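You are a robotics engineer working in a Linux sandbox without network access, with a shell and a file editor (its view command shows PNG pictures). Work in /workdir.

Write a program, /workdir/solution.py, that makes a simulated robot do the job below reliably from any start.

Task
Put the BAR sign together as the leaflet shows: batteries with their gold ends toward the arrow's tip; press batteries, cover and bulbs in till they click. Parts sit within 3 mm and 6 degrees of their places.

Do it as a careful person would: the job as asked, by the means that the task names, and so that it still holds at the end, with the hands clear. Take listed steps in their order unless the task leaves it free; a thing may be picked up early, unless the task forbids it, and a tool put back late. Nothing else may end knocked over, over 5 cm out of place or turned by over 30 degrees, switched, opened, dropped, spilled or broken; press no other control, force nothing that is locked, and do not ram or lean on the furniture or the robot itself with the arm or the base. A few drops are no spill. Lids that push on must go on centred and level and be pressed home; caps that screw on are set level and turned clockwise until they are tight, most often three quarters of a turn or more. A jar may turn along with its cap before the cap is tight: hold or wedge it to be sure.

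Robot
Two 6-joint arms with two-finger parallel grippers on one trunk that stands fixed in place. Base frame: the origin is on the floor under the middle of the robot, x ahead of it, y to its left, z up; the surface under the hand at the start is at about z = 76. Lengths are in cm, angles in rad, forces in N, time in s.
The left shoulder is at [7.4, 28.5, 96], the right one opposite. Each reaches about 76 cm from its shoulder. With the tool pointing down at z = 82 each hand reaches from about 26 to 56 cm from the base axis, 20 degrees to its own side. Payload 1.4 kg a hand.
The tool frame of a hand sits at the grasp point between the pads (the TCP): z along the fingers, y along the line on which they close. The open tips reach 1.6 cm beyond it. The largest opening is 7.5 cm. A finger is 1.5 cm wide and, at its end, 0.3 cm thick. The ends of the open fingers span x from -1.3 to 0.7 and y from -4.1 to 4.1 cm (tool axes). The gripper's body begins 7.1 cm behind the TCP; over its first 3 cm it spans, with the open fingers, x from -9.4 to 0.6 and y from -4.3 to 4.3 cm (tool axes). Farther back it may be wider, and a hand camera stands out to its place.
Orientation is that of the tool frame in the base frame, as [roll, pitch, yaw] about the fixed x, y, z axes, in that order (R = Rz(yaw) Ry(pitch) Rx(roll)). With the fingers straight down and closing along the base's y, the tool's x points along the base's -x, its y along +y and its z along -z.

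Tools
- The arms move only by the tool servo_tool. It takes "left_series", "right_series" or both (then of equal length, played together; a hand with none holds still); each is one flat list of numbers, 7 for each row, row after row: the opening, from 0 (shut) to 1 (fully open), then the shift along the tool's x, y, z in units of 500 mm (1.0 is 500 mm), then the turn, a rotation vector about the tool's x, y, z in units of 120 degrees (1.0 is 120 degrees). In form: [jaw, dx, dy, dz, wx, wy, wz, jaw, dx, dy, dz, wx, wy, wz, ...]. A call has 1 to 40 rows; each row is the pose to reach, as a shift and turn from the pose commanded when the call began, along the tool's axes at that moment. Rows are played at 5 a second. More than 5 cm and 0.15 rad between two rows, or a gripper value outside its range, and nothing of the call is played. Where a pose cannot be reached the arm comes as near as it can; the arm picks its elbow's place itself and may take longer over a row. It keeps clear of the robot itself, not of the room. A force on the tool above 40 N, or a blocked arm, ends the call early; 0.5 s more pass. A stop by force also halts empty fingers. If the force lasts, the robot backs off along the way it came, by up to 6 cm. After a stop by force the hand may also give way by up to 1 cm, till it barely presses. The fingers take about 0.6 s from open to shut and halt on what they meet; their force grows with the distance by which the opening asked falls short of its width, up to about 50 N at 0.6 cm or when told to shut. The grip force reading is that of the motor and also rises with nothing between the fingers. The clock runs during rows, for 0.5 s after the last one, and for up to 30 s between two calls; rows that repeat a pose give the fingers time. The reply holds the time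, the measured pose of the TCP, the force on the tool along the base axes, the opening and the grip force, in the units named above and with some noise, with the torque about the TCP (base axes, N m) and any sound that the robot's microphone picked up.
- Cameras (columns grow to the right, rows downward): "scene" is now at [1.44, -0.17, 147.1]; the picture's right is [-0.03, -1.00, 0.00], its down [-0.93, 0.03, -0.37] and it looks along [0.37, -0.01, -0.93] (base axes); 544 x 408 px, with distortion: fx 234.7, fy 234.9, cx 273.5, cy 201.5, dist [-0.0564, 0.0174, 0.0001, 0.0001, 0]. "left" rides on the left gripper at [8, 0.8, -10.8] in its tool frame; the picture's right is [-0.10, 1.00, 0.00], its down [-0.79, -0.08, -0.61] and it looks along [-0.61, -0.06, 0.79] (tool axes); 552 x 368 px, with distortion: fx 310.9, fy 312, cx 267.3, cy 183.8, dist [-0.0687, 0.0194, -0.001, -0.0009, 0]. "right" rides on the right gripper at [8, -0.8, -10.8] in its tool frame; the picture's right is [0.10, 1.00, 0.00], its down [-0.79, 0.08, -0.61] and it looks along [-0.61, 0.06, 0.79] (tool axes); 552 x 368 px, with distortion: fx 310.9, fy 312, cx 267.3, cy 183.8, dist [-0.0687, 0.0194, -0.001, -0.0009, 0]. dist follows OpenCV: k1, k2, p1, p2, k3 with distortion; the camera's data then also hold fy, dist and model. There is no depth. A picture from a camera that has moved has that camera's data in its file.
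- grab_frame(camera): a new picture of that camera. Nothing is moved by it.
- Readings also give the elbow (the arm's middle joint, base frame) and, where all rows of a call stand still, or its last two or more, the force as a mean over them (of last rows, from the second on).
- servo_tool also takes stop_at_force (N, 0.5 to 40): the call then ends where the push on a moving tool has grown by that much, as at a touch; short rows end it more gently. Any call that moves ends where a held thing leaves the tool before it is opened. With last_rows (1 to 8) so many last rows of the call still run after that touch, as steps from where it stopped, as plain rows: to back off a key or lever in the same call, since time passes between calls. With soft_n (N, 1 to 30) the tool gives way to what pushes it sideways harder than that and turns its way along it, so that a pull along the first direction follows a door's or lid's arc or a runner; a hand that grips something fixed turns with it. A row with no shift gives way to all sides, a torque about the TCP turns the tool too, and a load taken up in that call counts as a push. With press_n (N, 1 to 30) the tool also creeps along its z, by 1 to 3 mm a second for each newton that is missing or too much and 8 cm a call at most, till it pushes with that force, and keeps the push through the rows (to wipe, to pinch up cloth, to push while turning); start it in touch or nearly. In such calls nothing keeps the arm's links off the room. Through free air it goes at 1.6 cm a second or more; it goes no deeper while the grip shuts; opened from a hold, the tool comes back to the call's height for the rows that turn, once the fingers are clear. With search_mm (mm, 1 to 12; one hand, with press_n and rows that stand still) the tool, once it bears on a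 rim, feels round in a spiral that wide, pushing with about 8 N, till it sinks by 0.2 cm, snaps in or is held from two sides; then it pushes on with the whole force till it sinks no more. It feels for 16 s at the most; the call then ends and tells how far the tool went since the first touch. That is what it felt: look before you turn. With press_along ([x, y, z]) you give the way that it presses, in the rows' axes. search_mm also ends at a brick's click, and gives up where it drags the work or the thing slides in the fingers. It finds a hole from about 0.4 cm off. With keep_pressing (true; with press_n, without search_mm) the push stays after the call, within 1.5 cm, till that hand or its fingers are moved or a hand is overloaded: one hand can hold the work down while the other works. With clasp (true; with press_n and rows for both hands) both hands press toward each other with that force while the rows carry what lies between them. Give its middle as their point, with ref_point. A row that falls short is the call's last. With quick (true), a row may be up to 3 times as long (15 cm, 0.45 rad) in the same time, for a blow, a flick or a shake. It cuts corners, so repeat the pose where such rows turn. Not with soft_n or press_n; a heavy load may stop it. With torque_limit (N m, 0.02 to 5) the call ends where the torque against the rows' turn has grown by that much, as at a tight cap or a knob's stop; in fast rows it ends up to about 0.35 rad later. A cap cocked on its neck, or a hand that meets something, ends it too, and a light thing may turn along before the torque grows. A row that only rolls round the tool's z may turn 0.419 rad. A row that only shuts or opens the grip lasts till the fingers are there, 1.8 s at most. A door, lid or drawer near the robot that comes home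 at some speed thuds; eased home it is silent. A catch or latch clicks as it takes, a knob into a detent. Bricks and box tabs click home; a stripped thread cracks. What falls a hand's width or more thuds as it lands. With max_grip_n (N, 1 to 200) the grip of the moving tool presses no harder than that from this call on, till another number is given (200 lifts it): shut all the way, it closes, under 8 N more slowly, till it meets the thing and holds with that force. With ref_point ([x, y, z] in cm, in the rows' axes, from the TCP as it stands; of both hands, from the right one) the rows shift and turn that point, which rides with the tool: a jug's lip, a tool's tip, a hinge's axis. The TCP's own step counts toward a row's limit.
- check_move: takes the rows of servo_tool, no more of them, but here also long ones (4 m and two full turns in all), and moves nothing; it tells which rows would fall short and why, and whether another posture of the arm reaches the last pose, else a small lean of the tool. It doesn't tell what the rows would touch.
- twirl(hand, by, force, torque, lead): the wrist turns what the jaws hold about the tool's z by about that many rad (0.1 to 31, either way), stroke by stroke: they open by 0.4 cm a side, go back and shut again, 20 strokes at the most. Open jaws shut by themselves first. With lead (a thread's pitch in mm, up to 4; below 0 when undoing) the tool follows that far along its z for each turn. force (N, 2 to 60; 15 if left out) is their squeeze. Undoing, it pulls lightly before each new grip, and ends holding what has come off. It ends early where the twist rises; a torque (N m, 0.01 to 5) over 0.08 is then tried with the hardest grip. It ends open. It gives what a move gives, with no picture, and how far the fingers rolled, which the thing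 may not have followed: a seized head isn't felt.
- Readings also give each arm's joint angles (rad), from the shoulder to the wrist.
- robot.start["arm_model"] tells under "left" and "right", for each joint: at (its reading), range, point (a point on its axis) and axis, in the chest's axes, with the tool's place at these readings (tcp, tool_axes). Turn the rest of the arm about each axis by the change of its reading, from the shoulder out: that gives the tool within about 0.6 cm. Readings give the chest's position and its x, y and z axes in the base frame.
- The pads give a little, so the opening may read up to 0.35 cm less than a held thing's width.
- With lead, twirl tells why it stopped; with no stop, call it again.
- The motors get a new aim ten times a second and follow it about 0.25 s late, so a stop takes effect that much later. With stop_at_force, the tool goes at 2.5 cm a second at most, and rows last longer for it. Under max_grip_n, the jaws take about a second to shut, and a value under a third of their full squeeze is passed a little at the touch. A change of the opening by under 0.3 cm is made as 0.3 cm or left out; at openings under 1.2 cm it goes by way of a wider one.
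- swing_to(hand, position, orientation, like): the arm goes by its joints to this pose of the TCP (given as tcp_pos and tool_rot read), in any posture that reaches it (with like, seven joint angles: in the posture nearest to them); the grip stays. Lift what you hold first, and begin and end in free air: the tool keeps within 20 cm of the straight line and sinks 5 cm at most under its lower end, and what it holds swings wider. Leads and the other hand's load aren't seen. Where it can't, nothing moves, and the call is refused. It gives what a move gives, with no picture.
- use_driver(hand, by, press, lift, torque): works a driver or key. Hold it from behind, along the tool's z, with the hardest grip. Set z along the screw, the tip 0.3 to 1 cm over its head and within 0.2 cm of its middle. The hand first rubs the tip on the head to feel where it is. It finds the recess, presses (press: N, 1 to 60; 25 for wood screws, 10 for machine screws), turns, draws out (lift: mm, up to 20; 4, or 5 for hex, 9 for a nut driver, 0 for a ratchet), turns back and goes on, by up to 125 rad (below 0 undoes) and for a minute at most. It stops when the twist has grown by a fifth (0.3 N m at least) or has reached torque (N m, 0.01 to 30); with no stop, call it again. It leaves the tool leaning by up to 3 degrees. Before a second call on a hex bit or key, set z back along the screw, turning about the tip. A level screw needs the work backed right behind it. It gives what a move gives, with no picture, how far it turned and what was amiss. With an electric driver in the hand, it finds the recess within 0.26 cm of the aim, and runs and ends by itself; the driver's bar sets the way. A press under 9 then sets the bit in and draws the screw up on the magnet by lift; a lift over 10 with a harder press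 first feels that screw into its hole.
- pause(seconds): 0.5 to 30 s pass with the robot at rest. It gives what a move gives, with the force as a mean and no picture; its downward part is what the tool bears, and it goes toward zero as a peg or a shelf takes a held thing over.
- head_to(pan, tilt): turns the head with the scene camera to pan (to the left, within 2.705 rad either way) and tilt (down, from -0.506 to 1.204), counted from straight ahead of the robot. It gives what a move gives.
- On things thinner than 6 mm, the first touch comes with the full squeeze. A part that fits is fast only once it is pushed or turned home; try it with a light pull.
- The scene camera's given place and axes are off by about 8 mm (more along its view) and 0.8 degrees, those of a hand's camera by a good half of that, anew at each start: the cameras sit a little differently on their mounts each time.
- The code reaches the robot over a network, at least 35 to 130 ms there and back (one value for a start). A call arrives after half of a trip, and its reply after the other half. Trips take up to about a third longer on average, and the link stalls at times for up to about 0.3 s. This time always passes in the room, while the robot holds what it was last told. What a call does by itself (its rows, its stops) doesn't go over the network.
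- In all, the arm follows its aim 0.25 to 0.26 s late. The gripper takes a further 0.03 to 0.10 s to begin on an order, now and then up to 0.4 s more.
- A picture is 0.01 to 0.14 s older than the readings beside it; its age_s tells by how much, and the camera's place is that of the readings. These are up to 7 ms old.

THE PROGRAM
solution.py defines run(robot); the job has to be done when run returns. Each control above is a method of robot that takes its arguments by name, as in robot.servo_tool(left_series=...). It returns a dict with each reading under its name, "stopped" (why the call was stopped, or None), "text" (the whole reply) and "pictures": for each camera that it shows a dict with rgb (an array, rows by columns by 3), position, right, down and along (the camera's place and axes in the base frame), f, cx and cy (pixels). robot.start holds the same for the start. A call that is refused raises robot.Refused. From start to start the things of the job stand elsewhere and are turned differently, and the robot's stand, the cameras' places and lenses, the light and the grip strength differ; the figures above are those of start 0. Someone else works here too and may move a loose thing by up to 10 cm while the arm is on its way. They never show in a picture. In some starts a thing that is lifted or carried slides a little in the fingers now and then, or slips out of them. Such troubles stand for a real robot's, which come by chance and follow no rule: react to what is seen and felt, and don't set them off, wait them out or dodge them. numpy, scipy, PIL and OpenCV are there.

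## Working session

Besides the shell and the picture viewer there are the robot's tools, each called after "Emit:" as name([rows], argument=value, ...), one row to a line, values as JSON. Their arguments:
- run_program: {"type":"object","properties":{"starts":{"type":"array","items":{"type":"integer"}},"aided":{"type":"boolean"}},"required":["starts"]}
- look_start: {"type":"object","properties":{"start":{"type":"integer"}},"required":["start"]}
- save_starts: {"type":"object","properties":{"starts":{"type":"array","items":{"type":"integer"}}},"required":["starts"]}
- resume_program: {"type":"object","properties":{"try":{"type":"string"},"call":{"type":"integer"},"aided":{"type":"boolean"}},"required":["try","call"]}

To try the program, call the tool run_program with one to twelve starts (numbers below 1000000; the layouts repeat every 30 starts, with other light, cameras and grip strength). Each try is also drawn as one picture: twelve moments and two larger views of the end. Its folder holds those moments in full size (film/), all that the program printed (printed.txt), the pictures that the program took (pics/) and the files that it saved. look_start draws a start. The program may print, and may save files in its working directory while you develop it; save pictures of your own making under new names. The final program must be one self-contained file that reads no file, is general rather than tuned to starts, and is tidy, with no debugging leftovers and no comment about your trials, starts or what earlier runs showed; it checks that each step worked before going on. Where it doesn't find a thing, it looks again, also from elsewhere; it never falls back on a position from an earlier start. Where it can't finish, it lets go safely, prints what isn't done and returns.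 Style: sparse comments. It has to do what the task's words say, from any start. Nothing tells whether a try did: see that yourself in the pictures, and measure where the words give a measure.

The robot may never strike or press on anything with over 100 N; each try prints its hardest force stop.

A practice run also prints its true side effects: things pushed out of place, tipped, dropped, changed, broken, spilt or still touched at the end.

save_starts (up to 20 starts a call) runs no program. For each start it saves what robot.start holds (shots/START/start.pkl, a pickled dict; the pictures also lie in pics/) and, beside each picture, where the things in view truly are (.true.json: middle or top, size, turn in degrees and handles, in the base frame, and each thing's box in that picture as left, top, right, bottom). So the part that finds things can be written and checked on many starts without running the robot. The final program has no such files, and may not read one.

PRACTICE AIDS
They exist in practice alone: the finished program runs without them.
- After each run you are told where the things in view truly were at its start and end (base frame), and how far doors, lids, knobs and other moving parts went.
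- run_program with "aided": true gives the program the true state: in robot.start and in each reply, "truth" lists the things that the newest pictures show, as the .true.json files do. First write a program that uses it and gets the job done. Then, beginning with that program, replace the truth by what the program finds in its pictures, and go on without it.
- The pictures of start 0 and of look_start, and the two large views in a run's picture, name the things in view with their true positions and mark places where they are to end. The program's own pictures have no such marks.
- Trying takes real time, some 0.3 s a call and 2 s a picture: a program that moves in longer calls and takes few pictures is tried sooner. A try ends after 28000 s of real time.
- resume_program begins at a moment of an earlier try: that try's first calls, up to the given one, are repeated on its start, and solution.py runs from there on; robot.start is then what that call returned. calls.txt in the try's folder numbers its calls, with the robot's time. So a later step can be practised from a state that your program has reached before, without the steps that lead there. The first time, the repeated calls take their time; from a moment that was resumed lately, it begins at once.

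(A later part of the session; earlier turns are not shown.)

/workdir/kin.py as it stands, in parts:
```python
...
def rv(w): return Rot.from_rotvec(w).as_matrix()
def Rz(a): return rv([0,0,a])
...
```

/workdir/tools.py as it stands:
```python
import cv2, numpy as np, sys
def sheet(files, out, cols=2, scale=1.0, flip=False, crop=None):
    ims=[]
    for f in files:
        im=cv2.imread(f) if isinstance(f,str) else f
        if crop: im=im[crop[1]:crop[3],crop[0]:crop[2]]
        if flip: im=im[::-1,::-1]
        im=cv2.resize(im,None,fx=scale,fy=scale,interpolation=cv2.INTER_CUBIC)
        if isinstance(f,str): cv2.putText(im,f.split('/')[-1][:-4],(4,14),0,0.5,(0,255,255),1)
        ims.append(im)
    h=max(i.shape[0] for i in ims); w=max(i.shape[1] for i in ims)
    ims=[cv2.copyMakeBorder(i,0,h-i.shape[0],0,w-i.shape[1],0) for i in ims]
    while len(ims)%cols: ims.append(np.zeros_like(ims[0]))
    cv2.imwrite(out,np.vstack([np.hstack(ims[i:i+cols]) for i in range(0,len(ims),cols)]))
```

View /workdir/v/a.png

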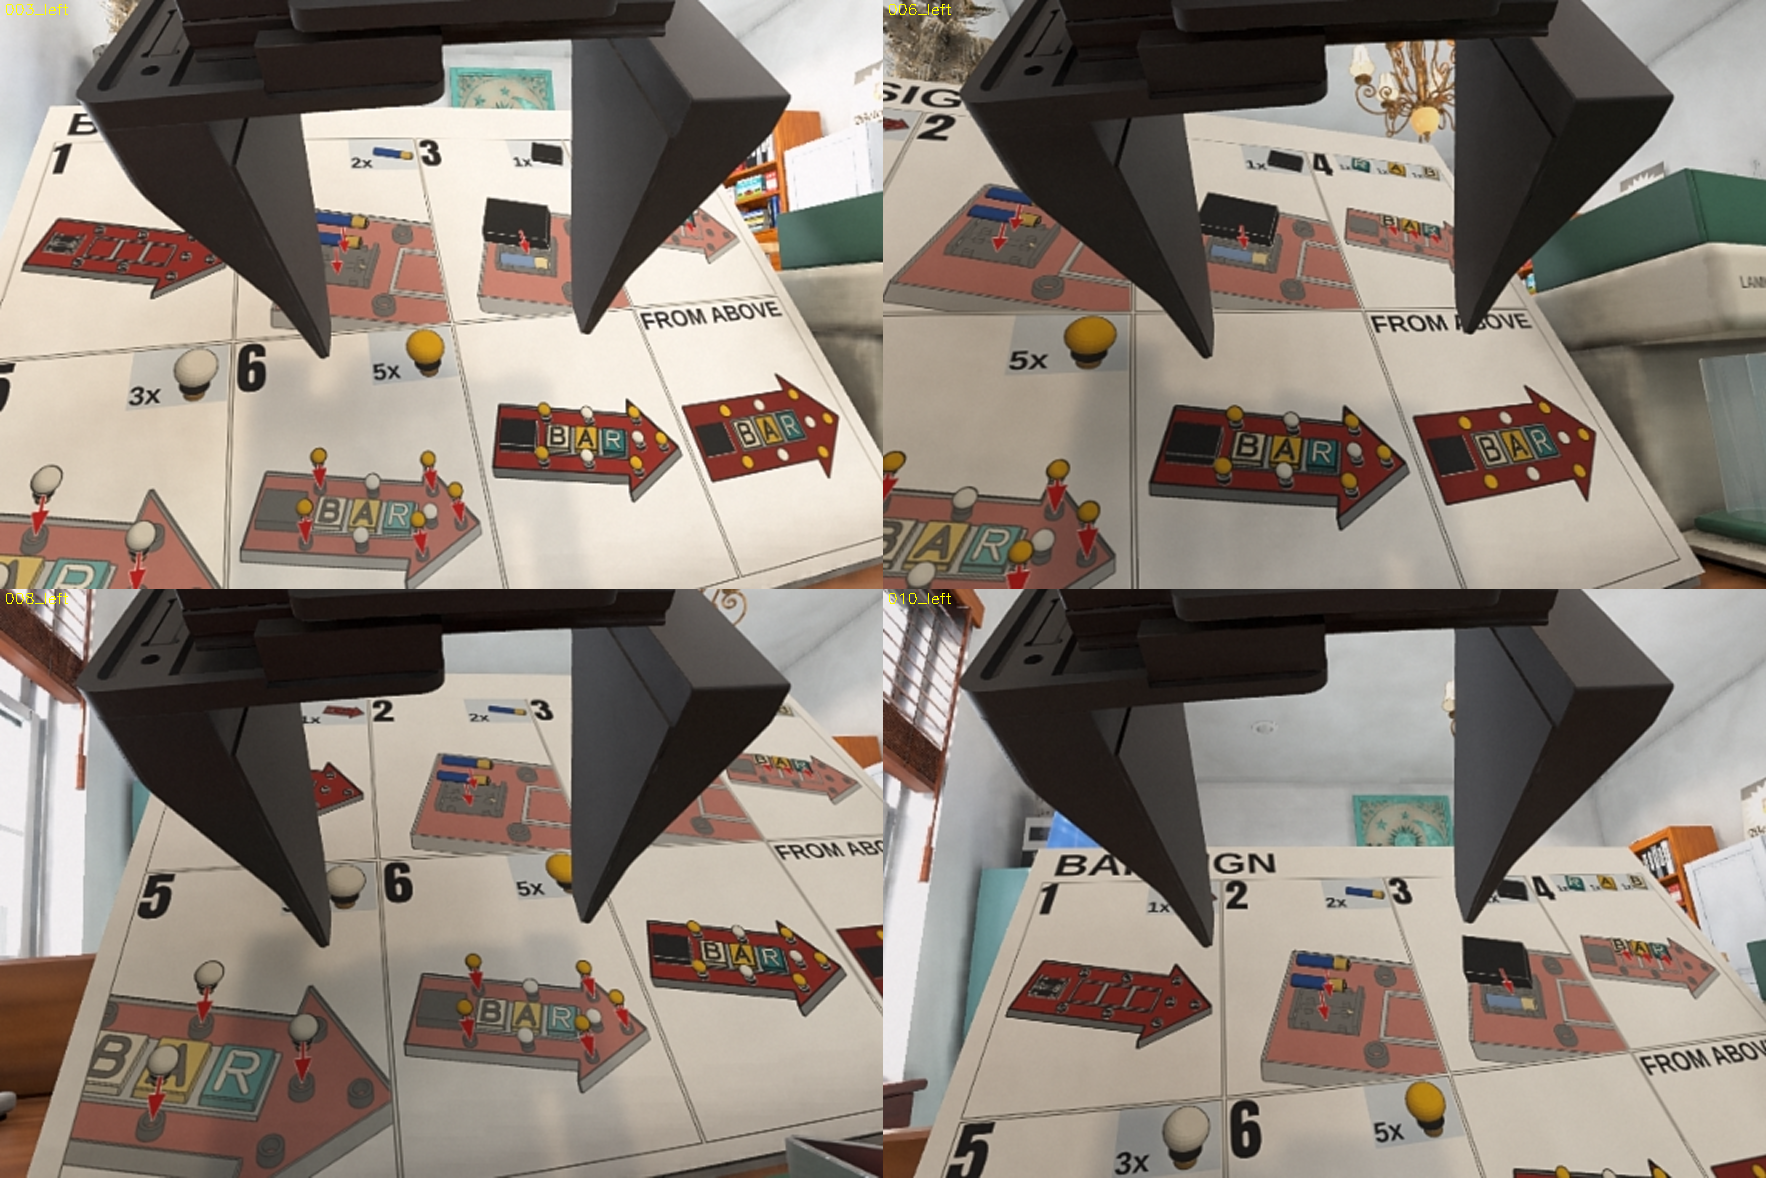

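View /workdir/v/b.png

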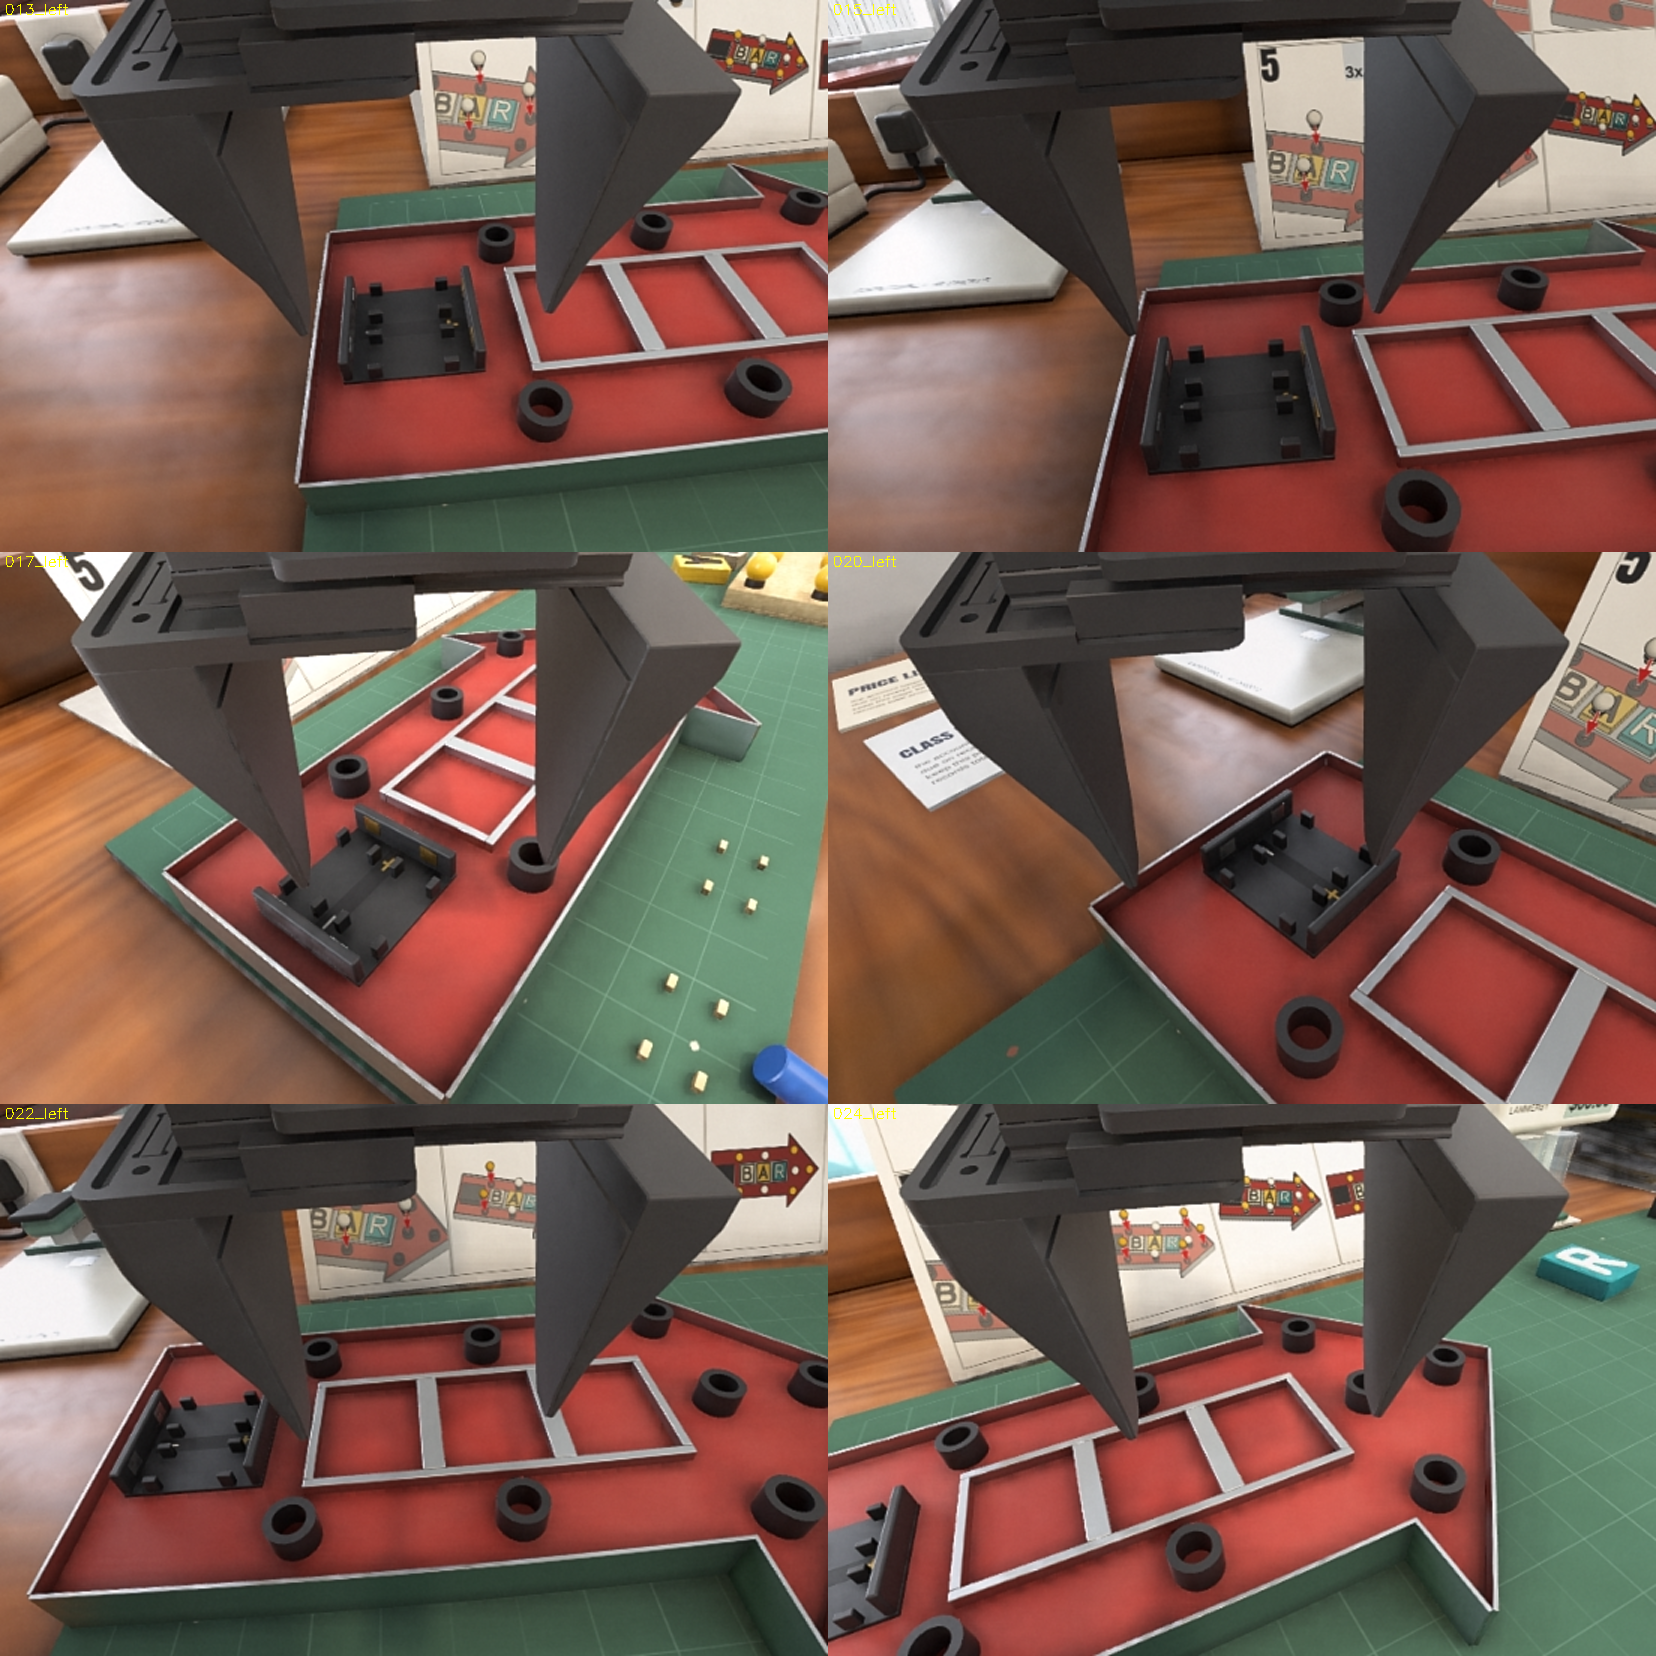

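```bash
cd /workdir; python3 -c "
from tools import *
import glob
d='runs/004_start0/pics/'
def cr(n,x,y,w=150,h=130,g=0.55):
    im=cv2.imread(d+n+'.png')[::-1,::-1][y:y+h,x:x+w]
    return (255*(im/255.)**g).astype('uint8')
sheet([cr('015_left',195,200),cr('017_left',160,160),cr('020_left',240,150),cr('013_left',200,150)],'v/a.png',2,5)
f=sorted(glob.glob(d+'0*_right.png'))[1:]
sheet(f[1:5],'v/b.png',2,1.4,flip=True)
"
```

```text
(no output)
```

View /workdir/v/a.png

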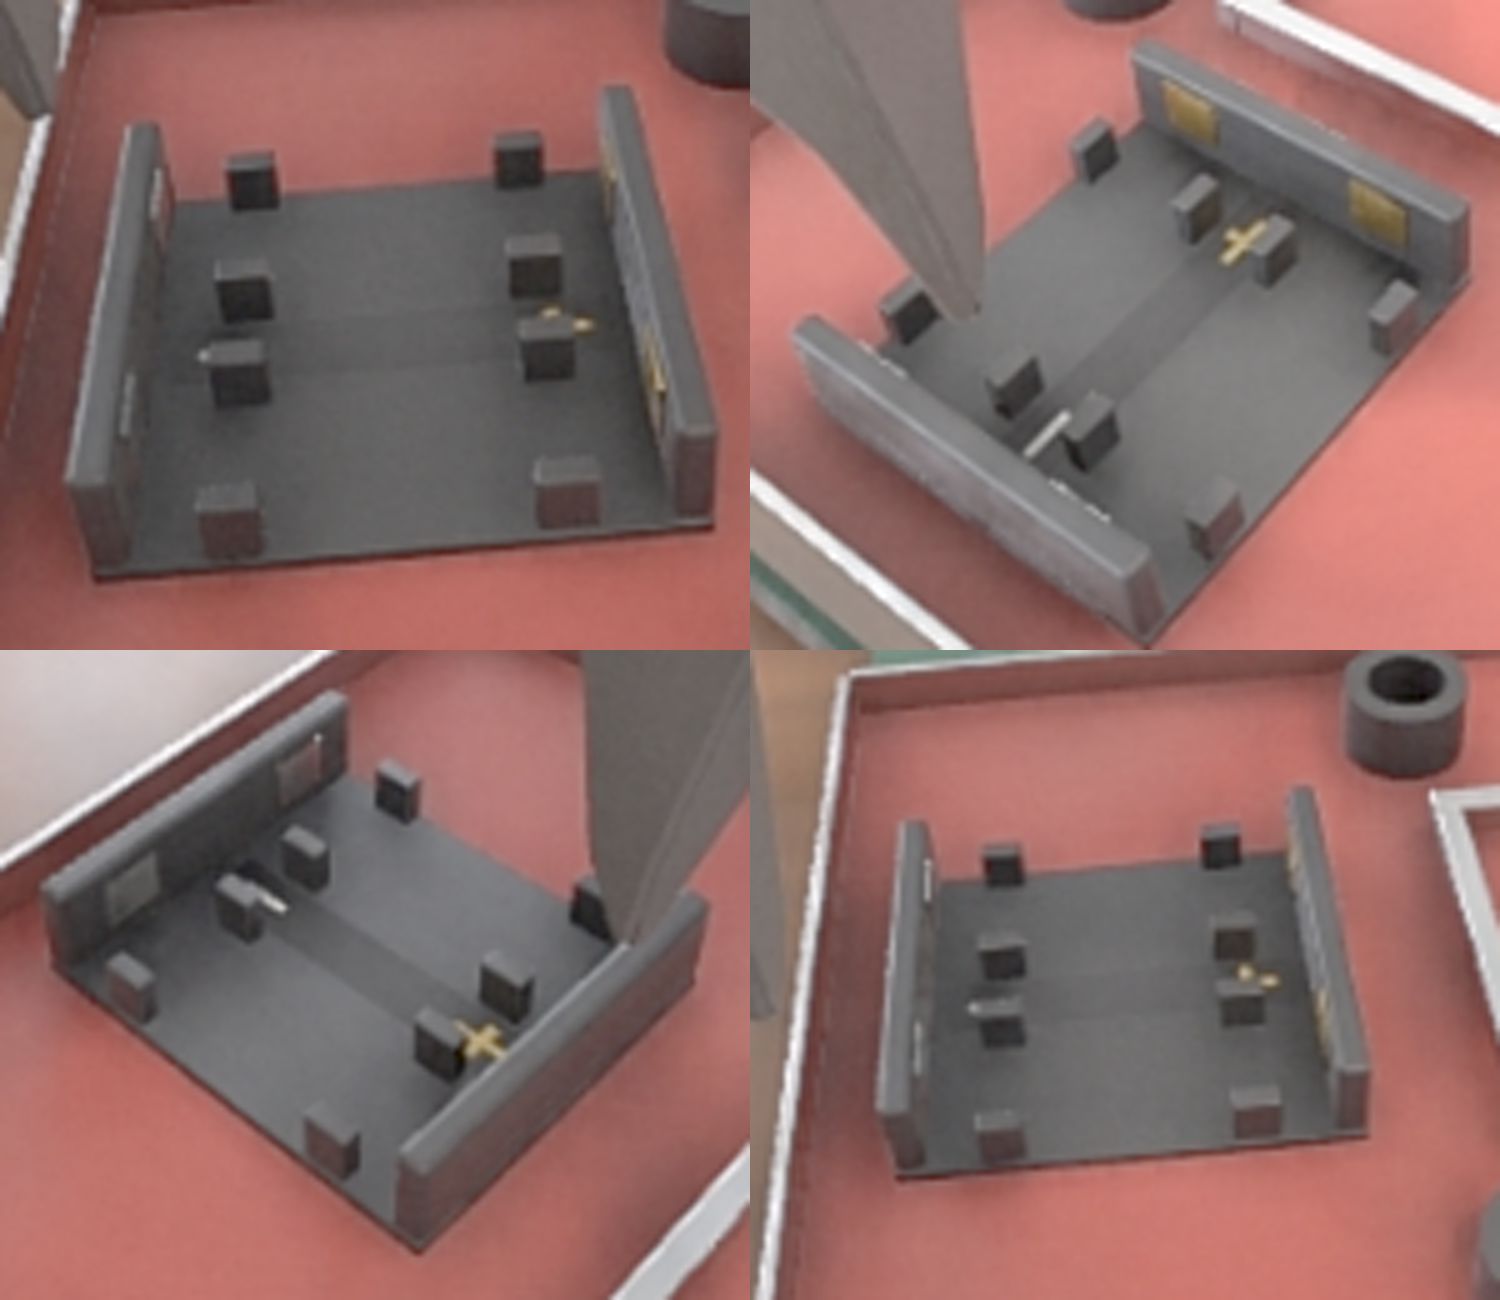

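View /workdir/v/b.png

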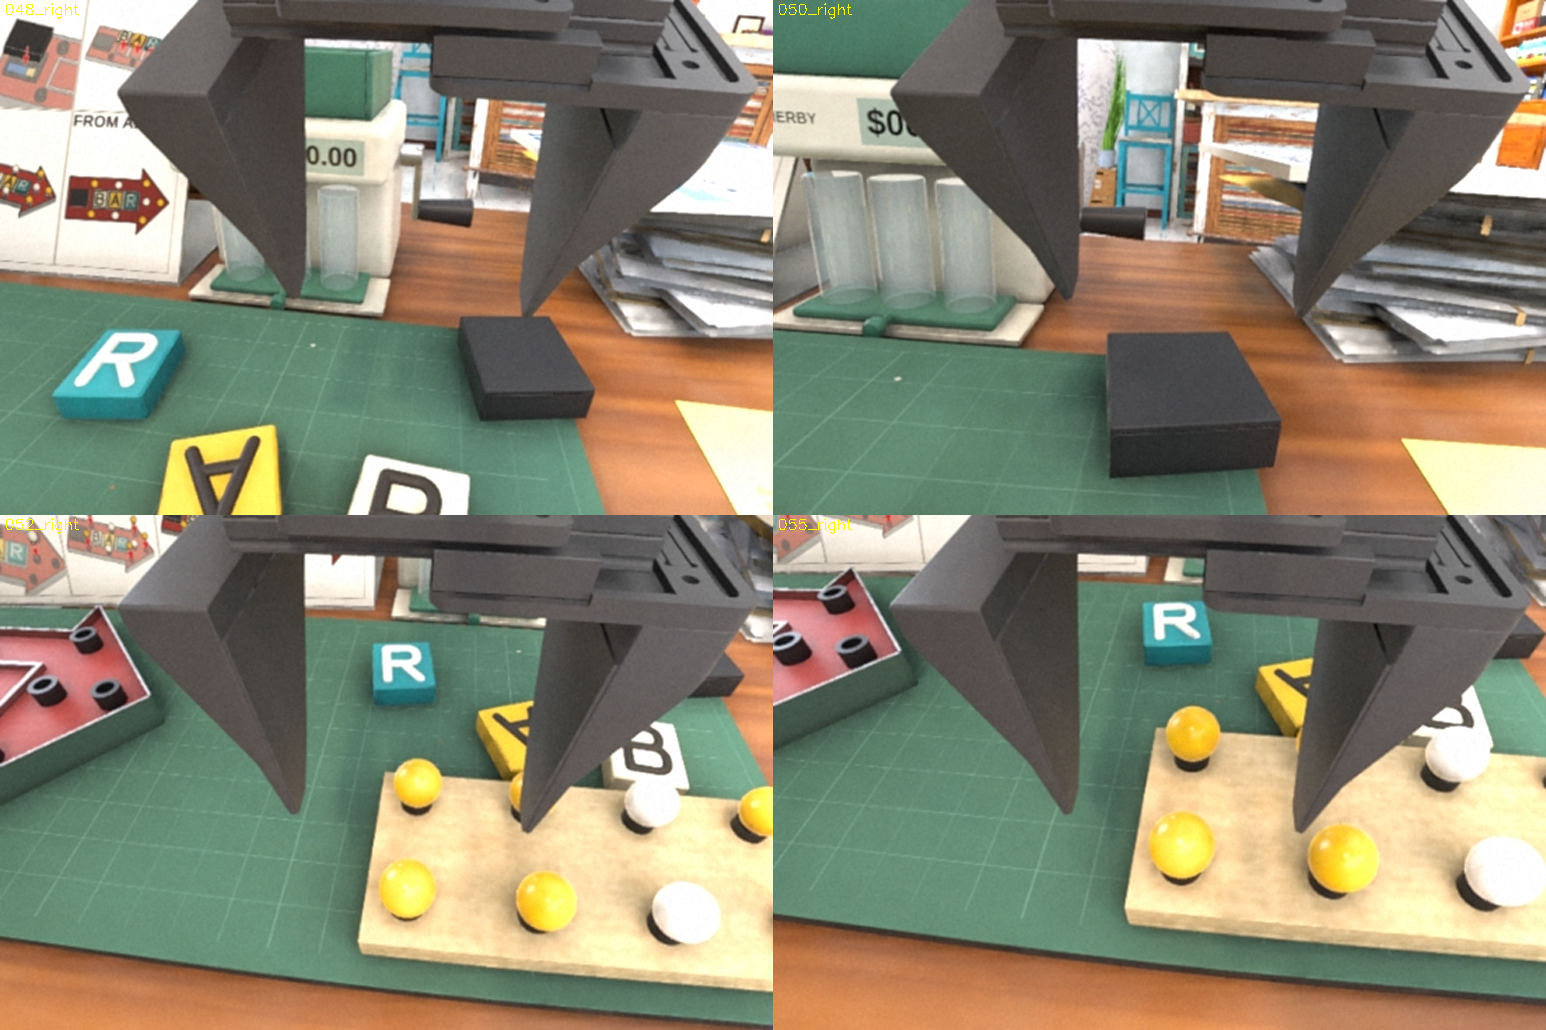

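```bash
cd /workdir
cat > cam.py <<'EOF'
import numpy as np, cv2
class View:
    def __init__(s,pic):
        s.rgb=pic['rgb']; s.K=np.array([[pic['f'],0,pic['cx']],[0,pic['fy'],pic['cy']],[0,0,1.]]); s.dist=np.array(pic['dist'],float)
        U,_,V=np.linalg.svd(np.array([pic['right'],pic['down'],pic['along']],float).T); s.R=U@V; s.p=np.array(pic['position'],float)
    def project(s,P,R=None,p=None):
        R=s.R if R is None else R; p=s.p if p is None else p
        c=(np.asarray(P,float)-p)@R
        z=np.maximum(c[...,2],1e-3); x=c[...,0]/z; y=c[...,1]/z
        k1,k2,p1,p2,_=s.dist; r2=np.minimum(x*x+y*y,4); d=1+k1*r2+k2*r2*r2
        return np.stack([s.K[0,0]*(x*d+2*p1*x*y+p2*(r2+2*x*x))+s.K[0,2], s.K[1,1]*(y*d+p1*(r2+2*y*y)+2*p2*x*y)+s.K[1,2]],-1)
    def rays(s,uv):
        n=cv2.undistortPoints(np.asarray(uv,float).reshape(-1,1,2),s.K,s.dist).reshape(-1,2)
        return np.c_[n,np.ones(len(n))]@s.R.T
    def ground(s,uv,z):
        d=s.rays(uv); return s.p+d*((z-s.p[2])/d[:,2])[:,None]
EOF
python3 -c "
from cam import *
import json
j=json.load(open('runs/003_start0/pics/004_scene.json')); j['rgb']=None
v=View(j)
np.set_printoptions(precision=2,suppress=True)
def g(pts,z):
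    P=v.ground((np.array(pts)+.5)/4-.5+[130,80],z); return np.c_[-(P[:,1]-14.9),P[:,0]-56]
print(g([(253,462),(227,583),(513,460),(513,432),(620,516),(505,618),(503,582)],79.6))
print(g([(343,475), (431,474), (529,466), (535,515), (587,515), (527,568), (421,562), (328,563)],80))
print(g([(343,493), (508,493), (505,545), (333,547),(255,497),(320,497),(315,543),(248,543)],79.6))
print(g([(271,424),(212,681),(1093,668)],77.2))
print(g([(830,563),(896,562),(1030,561),(842,621),(1050,617)],80.75))
"

```

```text
[[-16.43   6.08]
 [-15.79  -7.85]
 [  8.93   6.27]
 [  8.78   9.91]
 [ 19.09  -0.5 ]
 [  8.94 -11.34]
 [  8.61  -7.7 ]]
[[-7.21  4.1 ]
 [ 1.21  4.21]
 [10.53  5.18]
 [11.25 -0.68]
 [16.03 -0.68]
 [10.69 -6.5 ]
 [ 1.27 -5.87]
 [-7.01 -5.98]]
[[ -7.     2.23]
 [  8.62   2.21]
 [  8.61  -3.75]
 [ -6.97  -3.97]
 [-15.31   1.76]
 [ -9.11   1.75]
 [ -8.68  -3.53]
 [-14.84  -3.54]]
[[-16.72  13.25]
 [-15.91 -16.15]
 [ 59.61 -15.15]]
[[ 37.33  -6.54]
 [ 43.21  -6.46]
 [ 55.29  -6.42]
 [ 37.37 -12.4 ]
 [ 55.3  -12.14]]
```

```bash
cd /workdir; cat > ba.py <<'EOF'
import numpy as np, cv2, pickle, sys
from scipy.optimize import least_squares
from scipy.ndimage import map_coordinates, gaussian_filter
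from kin import *
from cam import *
from tools import sheet
np.set_printoptions(precision=3,suppress=True,linewidth=160)
log=pickle.load(open('runs/004_start0/log.pkl','rb'))
shots=[e for e in log if e[0]=='shot' and e[1]=='left'][4:16]
S=Rz(-np.pi/2); O=np.array([56,15,77.2])
par=dict(u0=-17.5,a=7,u1=7.8,b=10.6,u2=17.7,zr=2.6,t=.2,zf=1.9,fu=-.2,fp=5.2,fw=2.3,fh=2.8,ft=.35,zt=2.3,
 s1=-8.2,s2=.1,sv=5,s3=9.6,s3v=5.8,s4=10.2,s5=15,sr=1.1,si=.7,zs=3.1,hu=-13.1,hl=3.05,hw=2.65,ht=.4,zh=3.3,zp=2.0)
names=list(par); x0=np.array([par[k] for k in names])
def line(a,b,n,out):
    a=np.array(a,float);b=np.array(b,float);t=(np.arange(n)+.5)/n
    return a+np.outer(t,b-a),np.tile(b-a,(n,1)),np.tile(out,(n,1))
def model(x,cam):
    g=dict(zip(names,x)); E=[]
    def add(e,c,kind=0): E.append((*e,np.tile(c,(len(e[0]),1)),np.full(len(e[0]),kind)))
    out=[(g['u0'],-g['a']),(g['u1'],-g['a']),(g['u1'],-g['b']),(g['u2'],0),(g['u1'],g['b']),(g['u1'],g['a']),(g['u0'],g['a'])]
    for (a,b,n) in zip(out,out[1:]+out[:1],[40,6,24,24,6,40,24]):
        a=np.r_[a,g['zr']];b=np.r_[b,g['zr']];add(line(a,b,n,np.cross(b-a,[0,0,1])),[0,.5,.5],1)
    z=g['zt']
    def rect(c,w,h,sgn,ns):
        P=[(c-w,-h,z),(c+w,-h,z),(c+w,h,z),(c-w,h,z)]
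        for a,b,n in zip(P,P[1:]+P[:1],ns*2): add(line(a,b,n,sgn*np.cross(np.subtract(b,a),[0,0,1])),[0,-.5,-.5])
    for i in (-1,0,1): rect(g['fu']+i*g['fp'],g['fw'],g['fh'],-1,[8,8])
    rect(g['fu'],g['fp']+g['fw']+g['ft'],g['fh']+g['ft'],1,[26,10])
    for c in [(g['s1'],g['sv']),(g['s1'],-g['sv']),(g['s2'],g['sv']),(g['s2'],-g['sv']),(g['s3'],g['s3v']),(g['s3'],-g['s3v']),(g['s4'],0),(g['s5'],0)]:
        a0=np.arctan2(cam[1]-c[1],cam[0]-c[0])
        for z_,off in ((g['zf'],0),(g['zs'],np.pi)):
            an=a0+off+np.linspace(-1.3,1.3,8); o=np.c_[np.cos(an),np.sin(an),0*an]
            add((np.r_[c,z_]+g['sr']*o,np.cross([0,0,1],o),o),[1,-.3,-.3])
        an=a0+np.pi+np.linspace(-1.3,1.3,6); o=np.c_[np.cos(an),np.sin(an),0*an]
        add((np.r_[c,g['zs']]+g['si']*o,np.cross([0,0,1],o),o),[.5,.5,.5])
    hu,hl,hw,ht,zh,zf,zp=[g[k] for k in 'hu hl hw ht zh zf zp'.split()]
    for s in (-1,1):
        near=s*cam[1]>hw
        add(line((hu-hl+ht,s*hw,zf if near else zp),(hu+hl-ht,s*hw,zf if near else zp),10,[0,s,0]),[1,-.3,-.3])
        near=s*(cam[0]-hu)>hl
        add(line((hu+s*hl,-hw,zf if near else zh),(hu+s*hl,hw,zf if near else zh),10,[s,0,0]),[1,-.3,-.3])
        s2=-np.sign(cam[1])
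        add(line((hu+s*hl,s2*hw,zh),(hu+s*(hl-ht),s2*hw,zh),1,[0,s2,0]),[1,-.3,-.3])
    return [np.concatenate(c) for c in zip(*E)]
views=[View(e[7]) for e in shots]
fm=np.zeros((368,552),'uint8')
for poly in [[(40,0),(40,70),(100,140),(195,232),(212,228),(195,80),(285,68),(285,0)],[(350,0),(350,205),(368,216),(500,66),(450,0)],[(0,0),(552,0),(552,32),(0,32)]]:
    cv2.fillPoly(fm,[np.array(poly)],1)
fm=fm[::-1,::-1]
poses=[np.zeros(6) for v in views]
def pose(v,d): return S.T@rv(d[:3])@v.R, S.T@(v.p+d[3:]-O)
def measure(v,d,x,rng):
    R,p=pose(v,d); P,T,Ov,C,kind=model(x,p)
    uv=v.project(P,R,p); t=v.project(P+1e-3*T,R,p)-uv; n=np.c_[-t[:,1],t[:,0]]; n/=np.linalg.norm(n,axis=1)[:,None]+1e-12
    n*=np.sign(((v.project(P+1e-3*Ov,R,p)-uv)*n).sum(1))[:,None]
    ok=(uv[:,0]>3)&(uv[:,0]<548)&(uv[:,1]>3)&(uv[:,1]<364)&(((P-p)@R)[:,2]>3)
    ok[ok]&=fm[uv[ok,1].astype(int),uv[ok,0].astype(int)]==0
    s=np.arange(-rng-2,rng+2.01,.5); Q=uv[:,None]+s[None,:,None]*n[:,None]
    im=cv2.GaussianBlur(v.rgb.astype('float32'),(0,0),.7)
    pr=cv2.remap(im,Q[...,0].astype('float32'),Q[...,1].astype('float32'),cv2.INTER_CUBIC)
    sig=(pr*C[:,None]).sum(-1)
    gr=sig[:,5:-3]-sig[:,3:-5]; ridge=sig[:,4:-4]-np.maximum(sig[:,8:],sig[:,:-8])*.5-(sig[:,8:]+sig[:,:-8])*.25
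    r=np.where(kind[:,None]==1,ridge,gr); s=s[4:-4]
    i=np.clip((r*np.exp(-(s/rng)**2*.7)).argmax(1),1,len(s)-2); a,b,c=[r[np.arange(len(i)),i+k] for k in (-1,0,1)]
    off=s[i]+.25*np.clip((a-c)/np.minimum(a-2*b+c,-1e-6),-2,2)
    ok&=b>3
    return ok,uv+off[:,None]*n,n,p
def res(v,d,x,m):
    ok,q,n,cp=m; R,p=pose(v,d)
    return ((v.project(model(x,cp)[0][ok],R,p)-q[ok])*n[ok]).sum(1)
def fitpose(v,d,x,rngs):
    for rng in rngs:
        m=measure(v,d,x,rng); P=model(x,m[3])[0][m[0]]
        d=least_squares(lambda d:np.r_[((v.project(P,*pose(v,d))-m[1][m[0]])*m[2][m[0]]).sum(1),d*[20,20,20,1,1,1]],d,loss='cauchy',f_scale=rng/6).x
    return d
if __name__=='__main__':
    x=x0.copy()
    for i,v in enumerate(views): poses[i]=fitpose(v,poses[i],x,[25,25,20,15,10,8,6])
    for rng in [6,5,4,3,2.5,2]:
        ms=[measure(v,d,x,rng) for v,d in zip(views,poses)]
        nx=len(x); H=np.zeros((nx+6*len(views),)*2); gq=np.zeros(len(H))
        for it in range(3):
            H[:]=0;gq[:]=0; allr=[]
            for i,(v,m) in enumerate(zip(views,ms)):
                z=np.r_[x,poses[i]]; f=lambda z:res(v,z[nx:],z[:nx],m); r=f(z); allr.append(r)
                J=np.array([(f(z+1e-4*e)-r)/1e-4 for e in np.eye(len(z))]).T; w=1/(1+(r/(rng/6))**2)
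                idx=np.r_[np.arange(nx),nx+6*i+np.arange(6)]
                H[np.ix_(idx,idx)]+=J.T@(J*w[:,None]); gq[idx]+=J.T@(w*r)
            pw=np.full(nx,.5); 
            for k in ('u0','s5','zf'): pw[names.index(k)]=1e7
            H[:nx,:nx]+=np.diag(pw); gq[:nx]+=pw*(x-x0); H+=1e-3*np.eye(len(H))
            st=-np.linalg.solve(H,gq); x+=st[:nx]
            for i in range(len(views)): poses[i]=poses[i]+st[nx+6*i:nx+6*i+6]
        print(rng,np.median(np.abs(np.concatenate(allr))),[round(float(np.median(np.abs(r))),2) for r in allr])
    print({k:round(float(a),3) for k,a in zip(names,x)})
    ims=[]
    for v,d,e in zip(views,poses,shots):
        print(np.degrees(d[:3]),d[3:],e[5])
        R,p=pose(v,d); im=cv2.resize(v.rgb[...,::-1].copy(),None,fx=2,fy=2,interpolation=cv2.INTER_CUBIC)
        for q in v.project(model(x,p)[0],R,p): cv2.circle(im,tuple(np.round(q*2+.5).astype(int).tolist()),1,(0,255,0),-1)
        ims.append(im)
    sheet(ims,'v/a.png',3,.5,flip=True); sheet([ims[1],ims[3],ims[4],ims[7]],'v/b.png',2,.8,flip=True)
    pickle.dump((x,names,poses),open('ba.pkl','wb'))
EOF
time python3 ba.py
```

```text
6 0.1449038180388367 [0.14, 0.16, 0.21, 0.13, 0.14, 0.13, 0.2, 0.22, 0.11, 0.14, 0.13, 0.15]
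5 0.09946153496995999 [0.09, 0.11, 0.13, 0.12, 0.1, 0.1, 0.1, 0.14, 0.08, 0.1, 0.08, 0.09]
4 0.09391782706420798 [0.09, 0.11, 0.12, 0.11, 0.1, 0.09, 0.09, 0.11, 0.08, 0.1, 0.08, 0.1]
3 0.09125670608495301 [0.09, 0.11, 0.12, 0.11, 0.09, 0.09, 0.09, 0.11, 0.08, 0.09, 0.08, 0.09]
2.5 0.08999012187905953 [0.09, 0.1, 0.11, 0.11, 0.09, 0.1, 0.08, 0.11, 0.07, 0.1, 0.08, 0.09]
2 0.08946707461448976 [0.09, 0.09, 0.11, 0.1, 0.09, 0.09, 0.08, 0.11, 0.07, 0.09, 0.08, 0.1]
{'u0': -17.5, 'a': 7.063, 'u1': 7.725, 'b': 10.987, 'u2': 18.111, 'zr': 2.69, 't': 0.2, 'zf': 1.9, 'fu': -0.367, 'fp': 5.385, 'fw': 2.228, 'fh': 2.728, 'ft': 0.405, 'zt': 2.456, 's1': -8.433, 's2': 0.046, 'sv': 4.983, 's3': 9.619, 's3v': 5.976, 's4': 10.216, 's5': 15.0, 'sr': 0.963, 'si': 0.62, 'zs': 3.135, 'hu': -13.181, 'hl': 2.947, 'hw': 2.583, 'ht': 0.4, 'zh': 3.277, 'zp': 2.062}
[1.905 0.978 1.325] [-0.168 -0.94   0.354] [0.044 0.819 1.134 1.009 1.585 0.045]
[1.287 1.077 1.733] [-0.321 -0.99   0.191] [0.042 0.789 1.26  0.717 1.585 0.042]
[2.091 0.936 1.577] [-0.338 -0.393  0.596] [ 0.065  0.869  1.117  1.026  1.45  -0.794]
[1.675 0.807 1.207] [ 0.118 -1.097 -0.021] [0.021 0.876 1.108 1.049 1.703 0.881]
[2.043 0.561 1.716] [-0.258 -0.685  0.194] [0.246 0.86  1.079 1.012 1.625 0.248]
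[2.05  0.355 1.85 ] [-0.423 -0.541  0.294] [0.372 0.862 1.068 0.942 1.583 0.035]
[1.843 0.142 1.888] [-0.546 -0.422  0.197] [0.515 0.911 0.983 0.871 1.597 0.072]
[1.468 0.495 1.951] [-0.716 -0.588  0.076] [0.485 0.906 1.1   0.59  1.595 0.042]
[2.305 0.266 1.278] [-0.33  -0.697  0.327] [0.34  0.78  0.983 1.248 1.585 0.073]
[ 2.495 -0.181  1.241] [-0.154 -0.459  0.368] [0.394 0.583 1.236 1.325 1.576 0.133]
[ 2.495 -0.368  1.297] [-0.263 -0.227  0.744] [ 0.414  0.874  0.969  1.3    1.574 -0.798]
[2.241 0.335 0.876] [ 0.051 -0.892 -0.066] [0.26  0.843 1.038 1.269 1.571 1.037]
real	0m25.417s
user	0m30.285s
sys	0m0.482s
```

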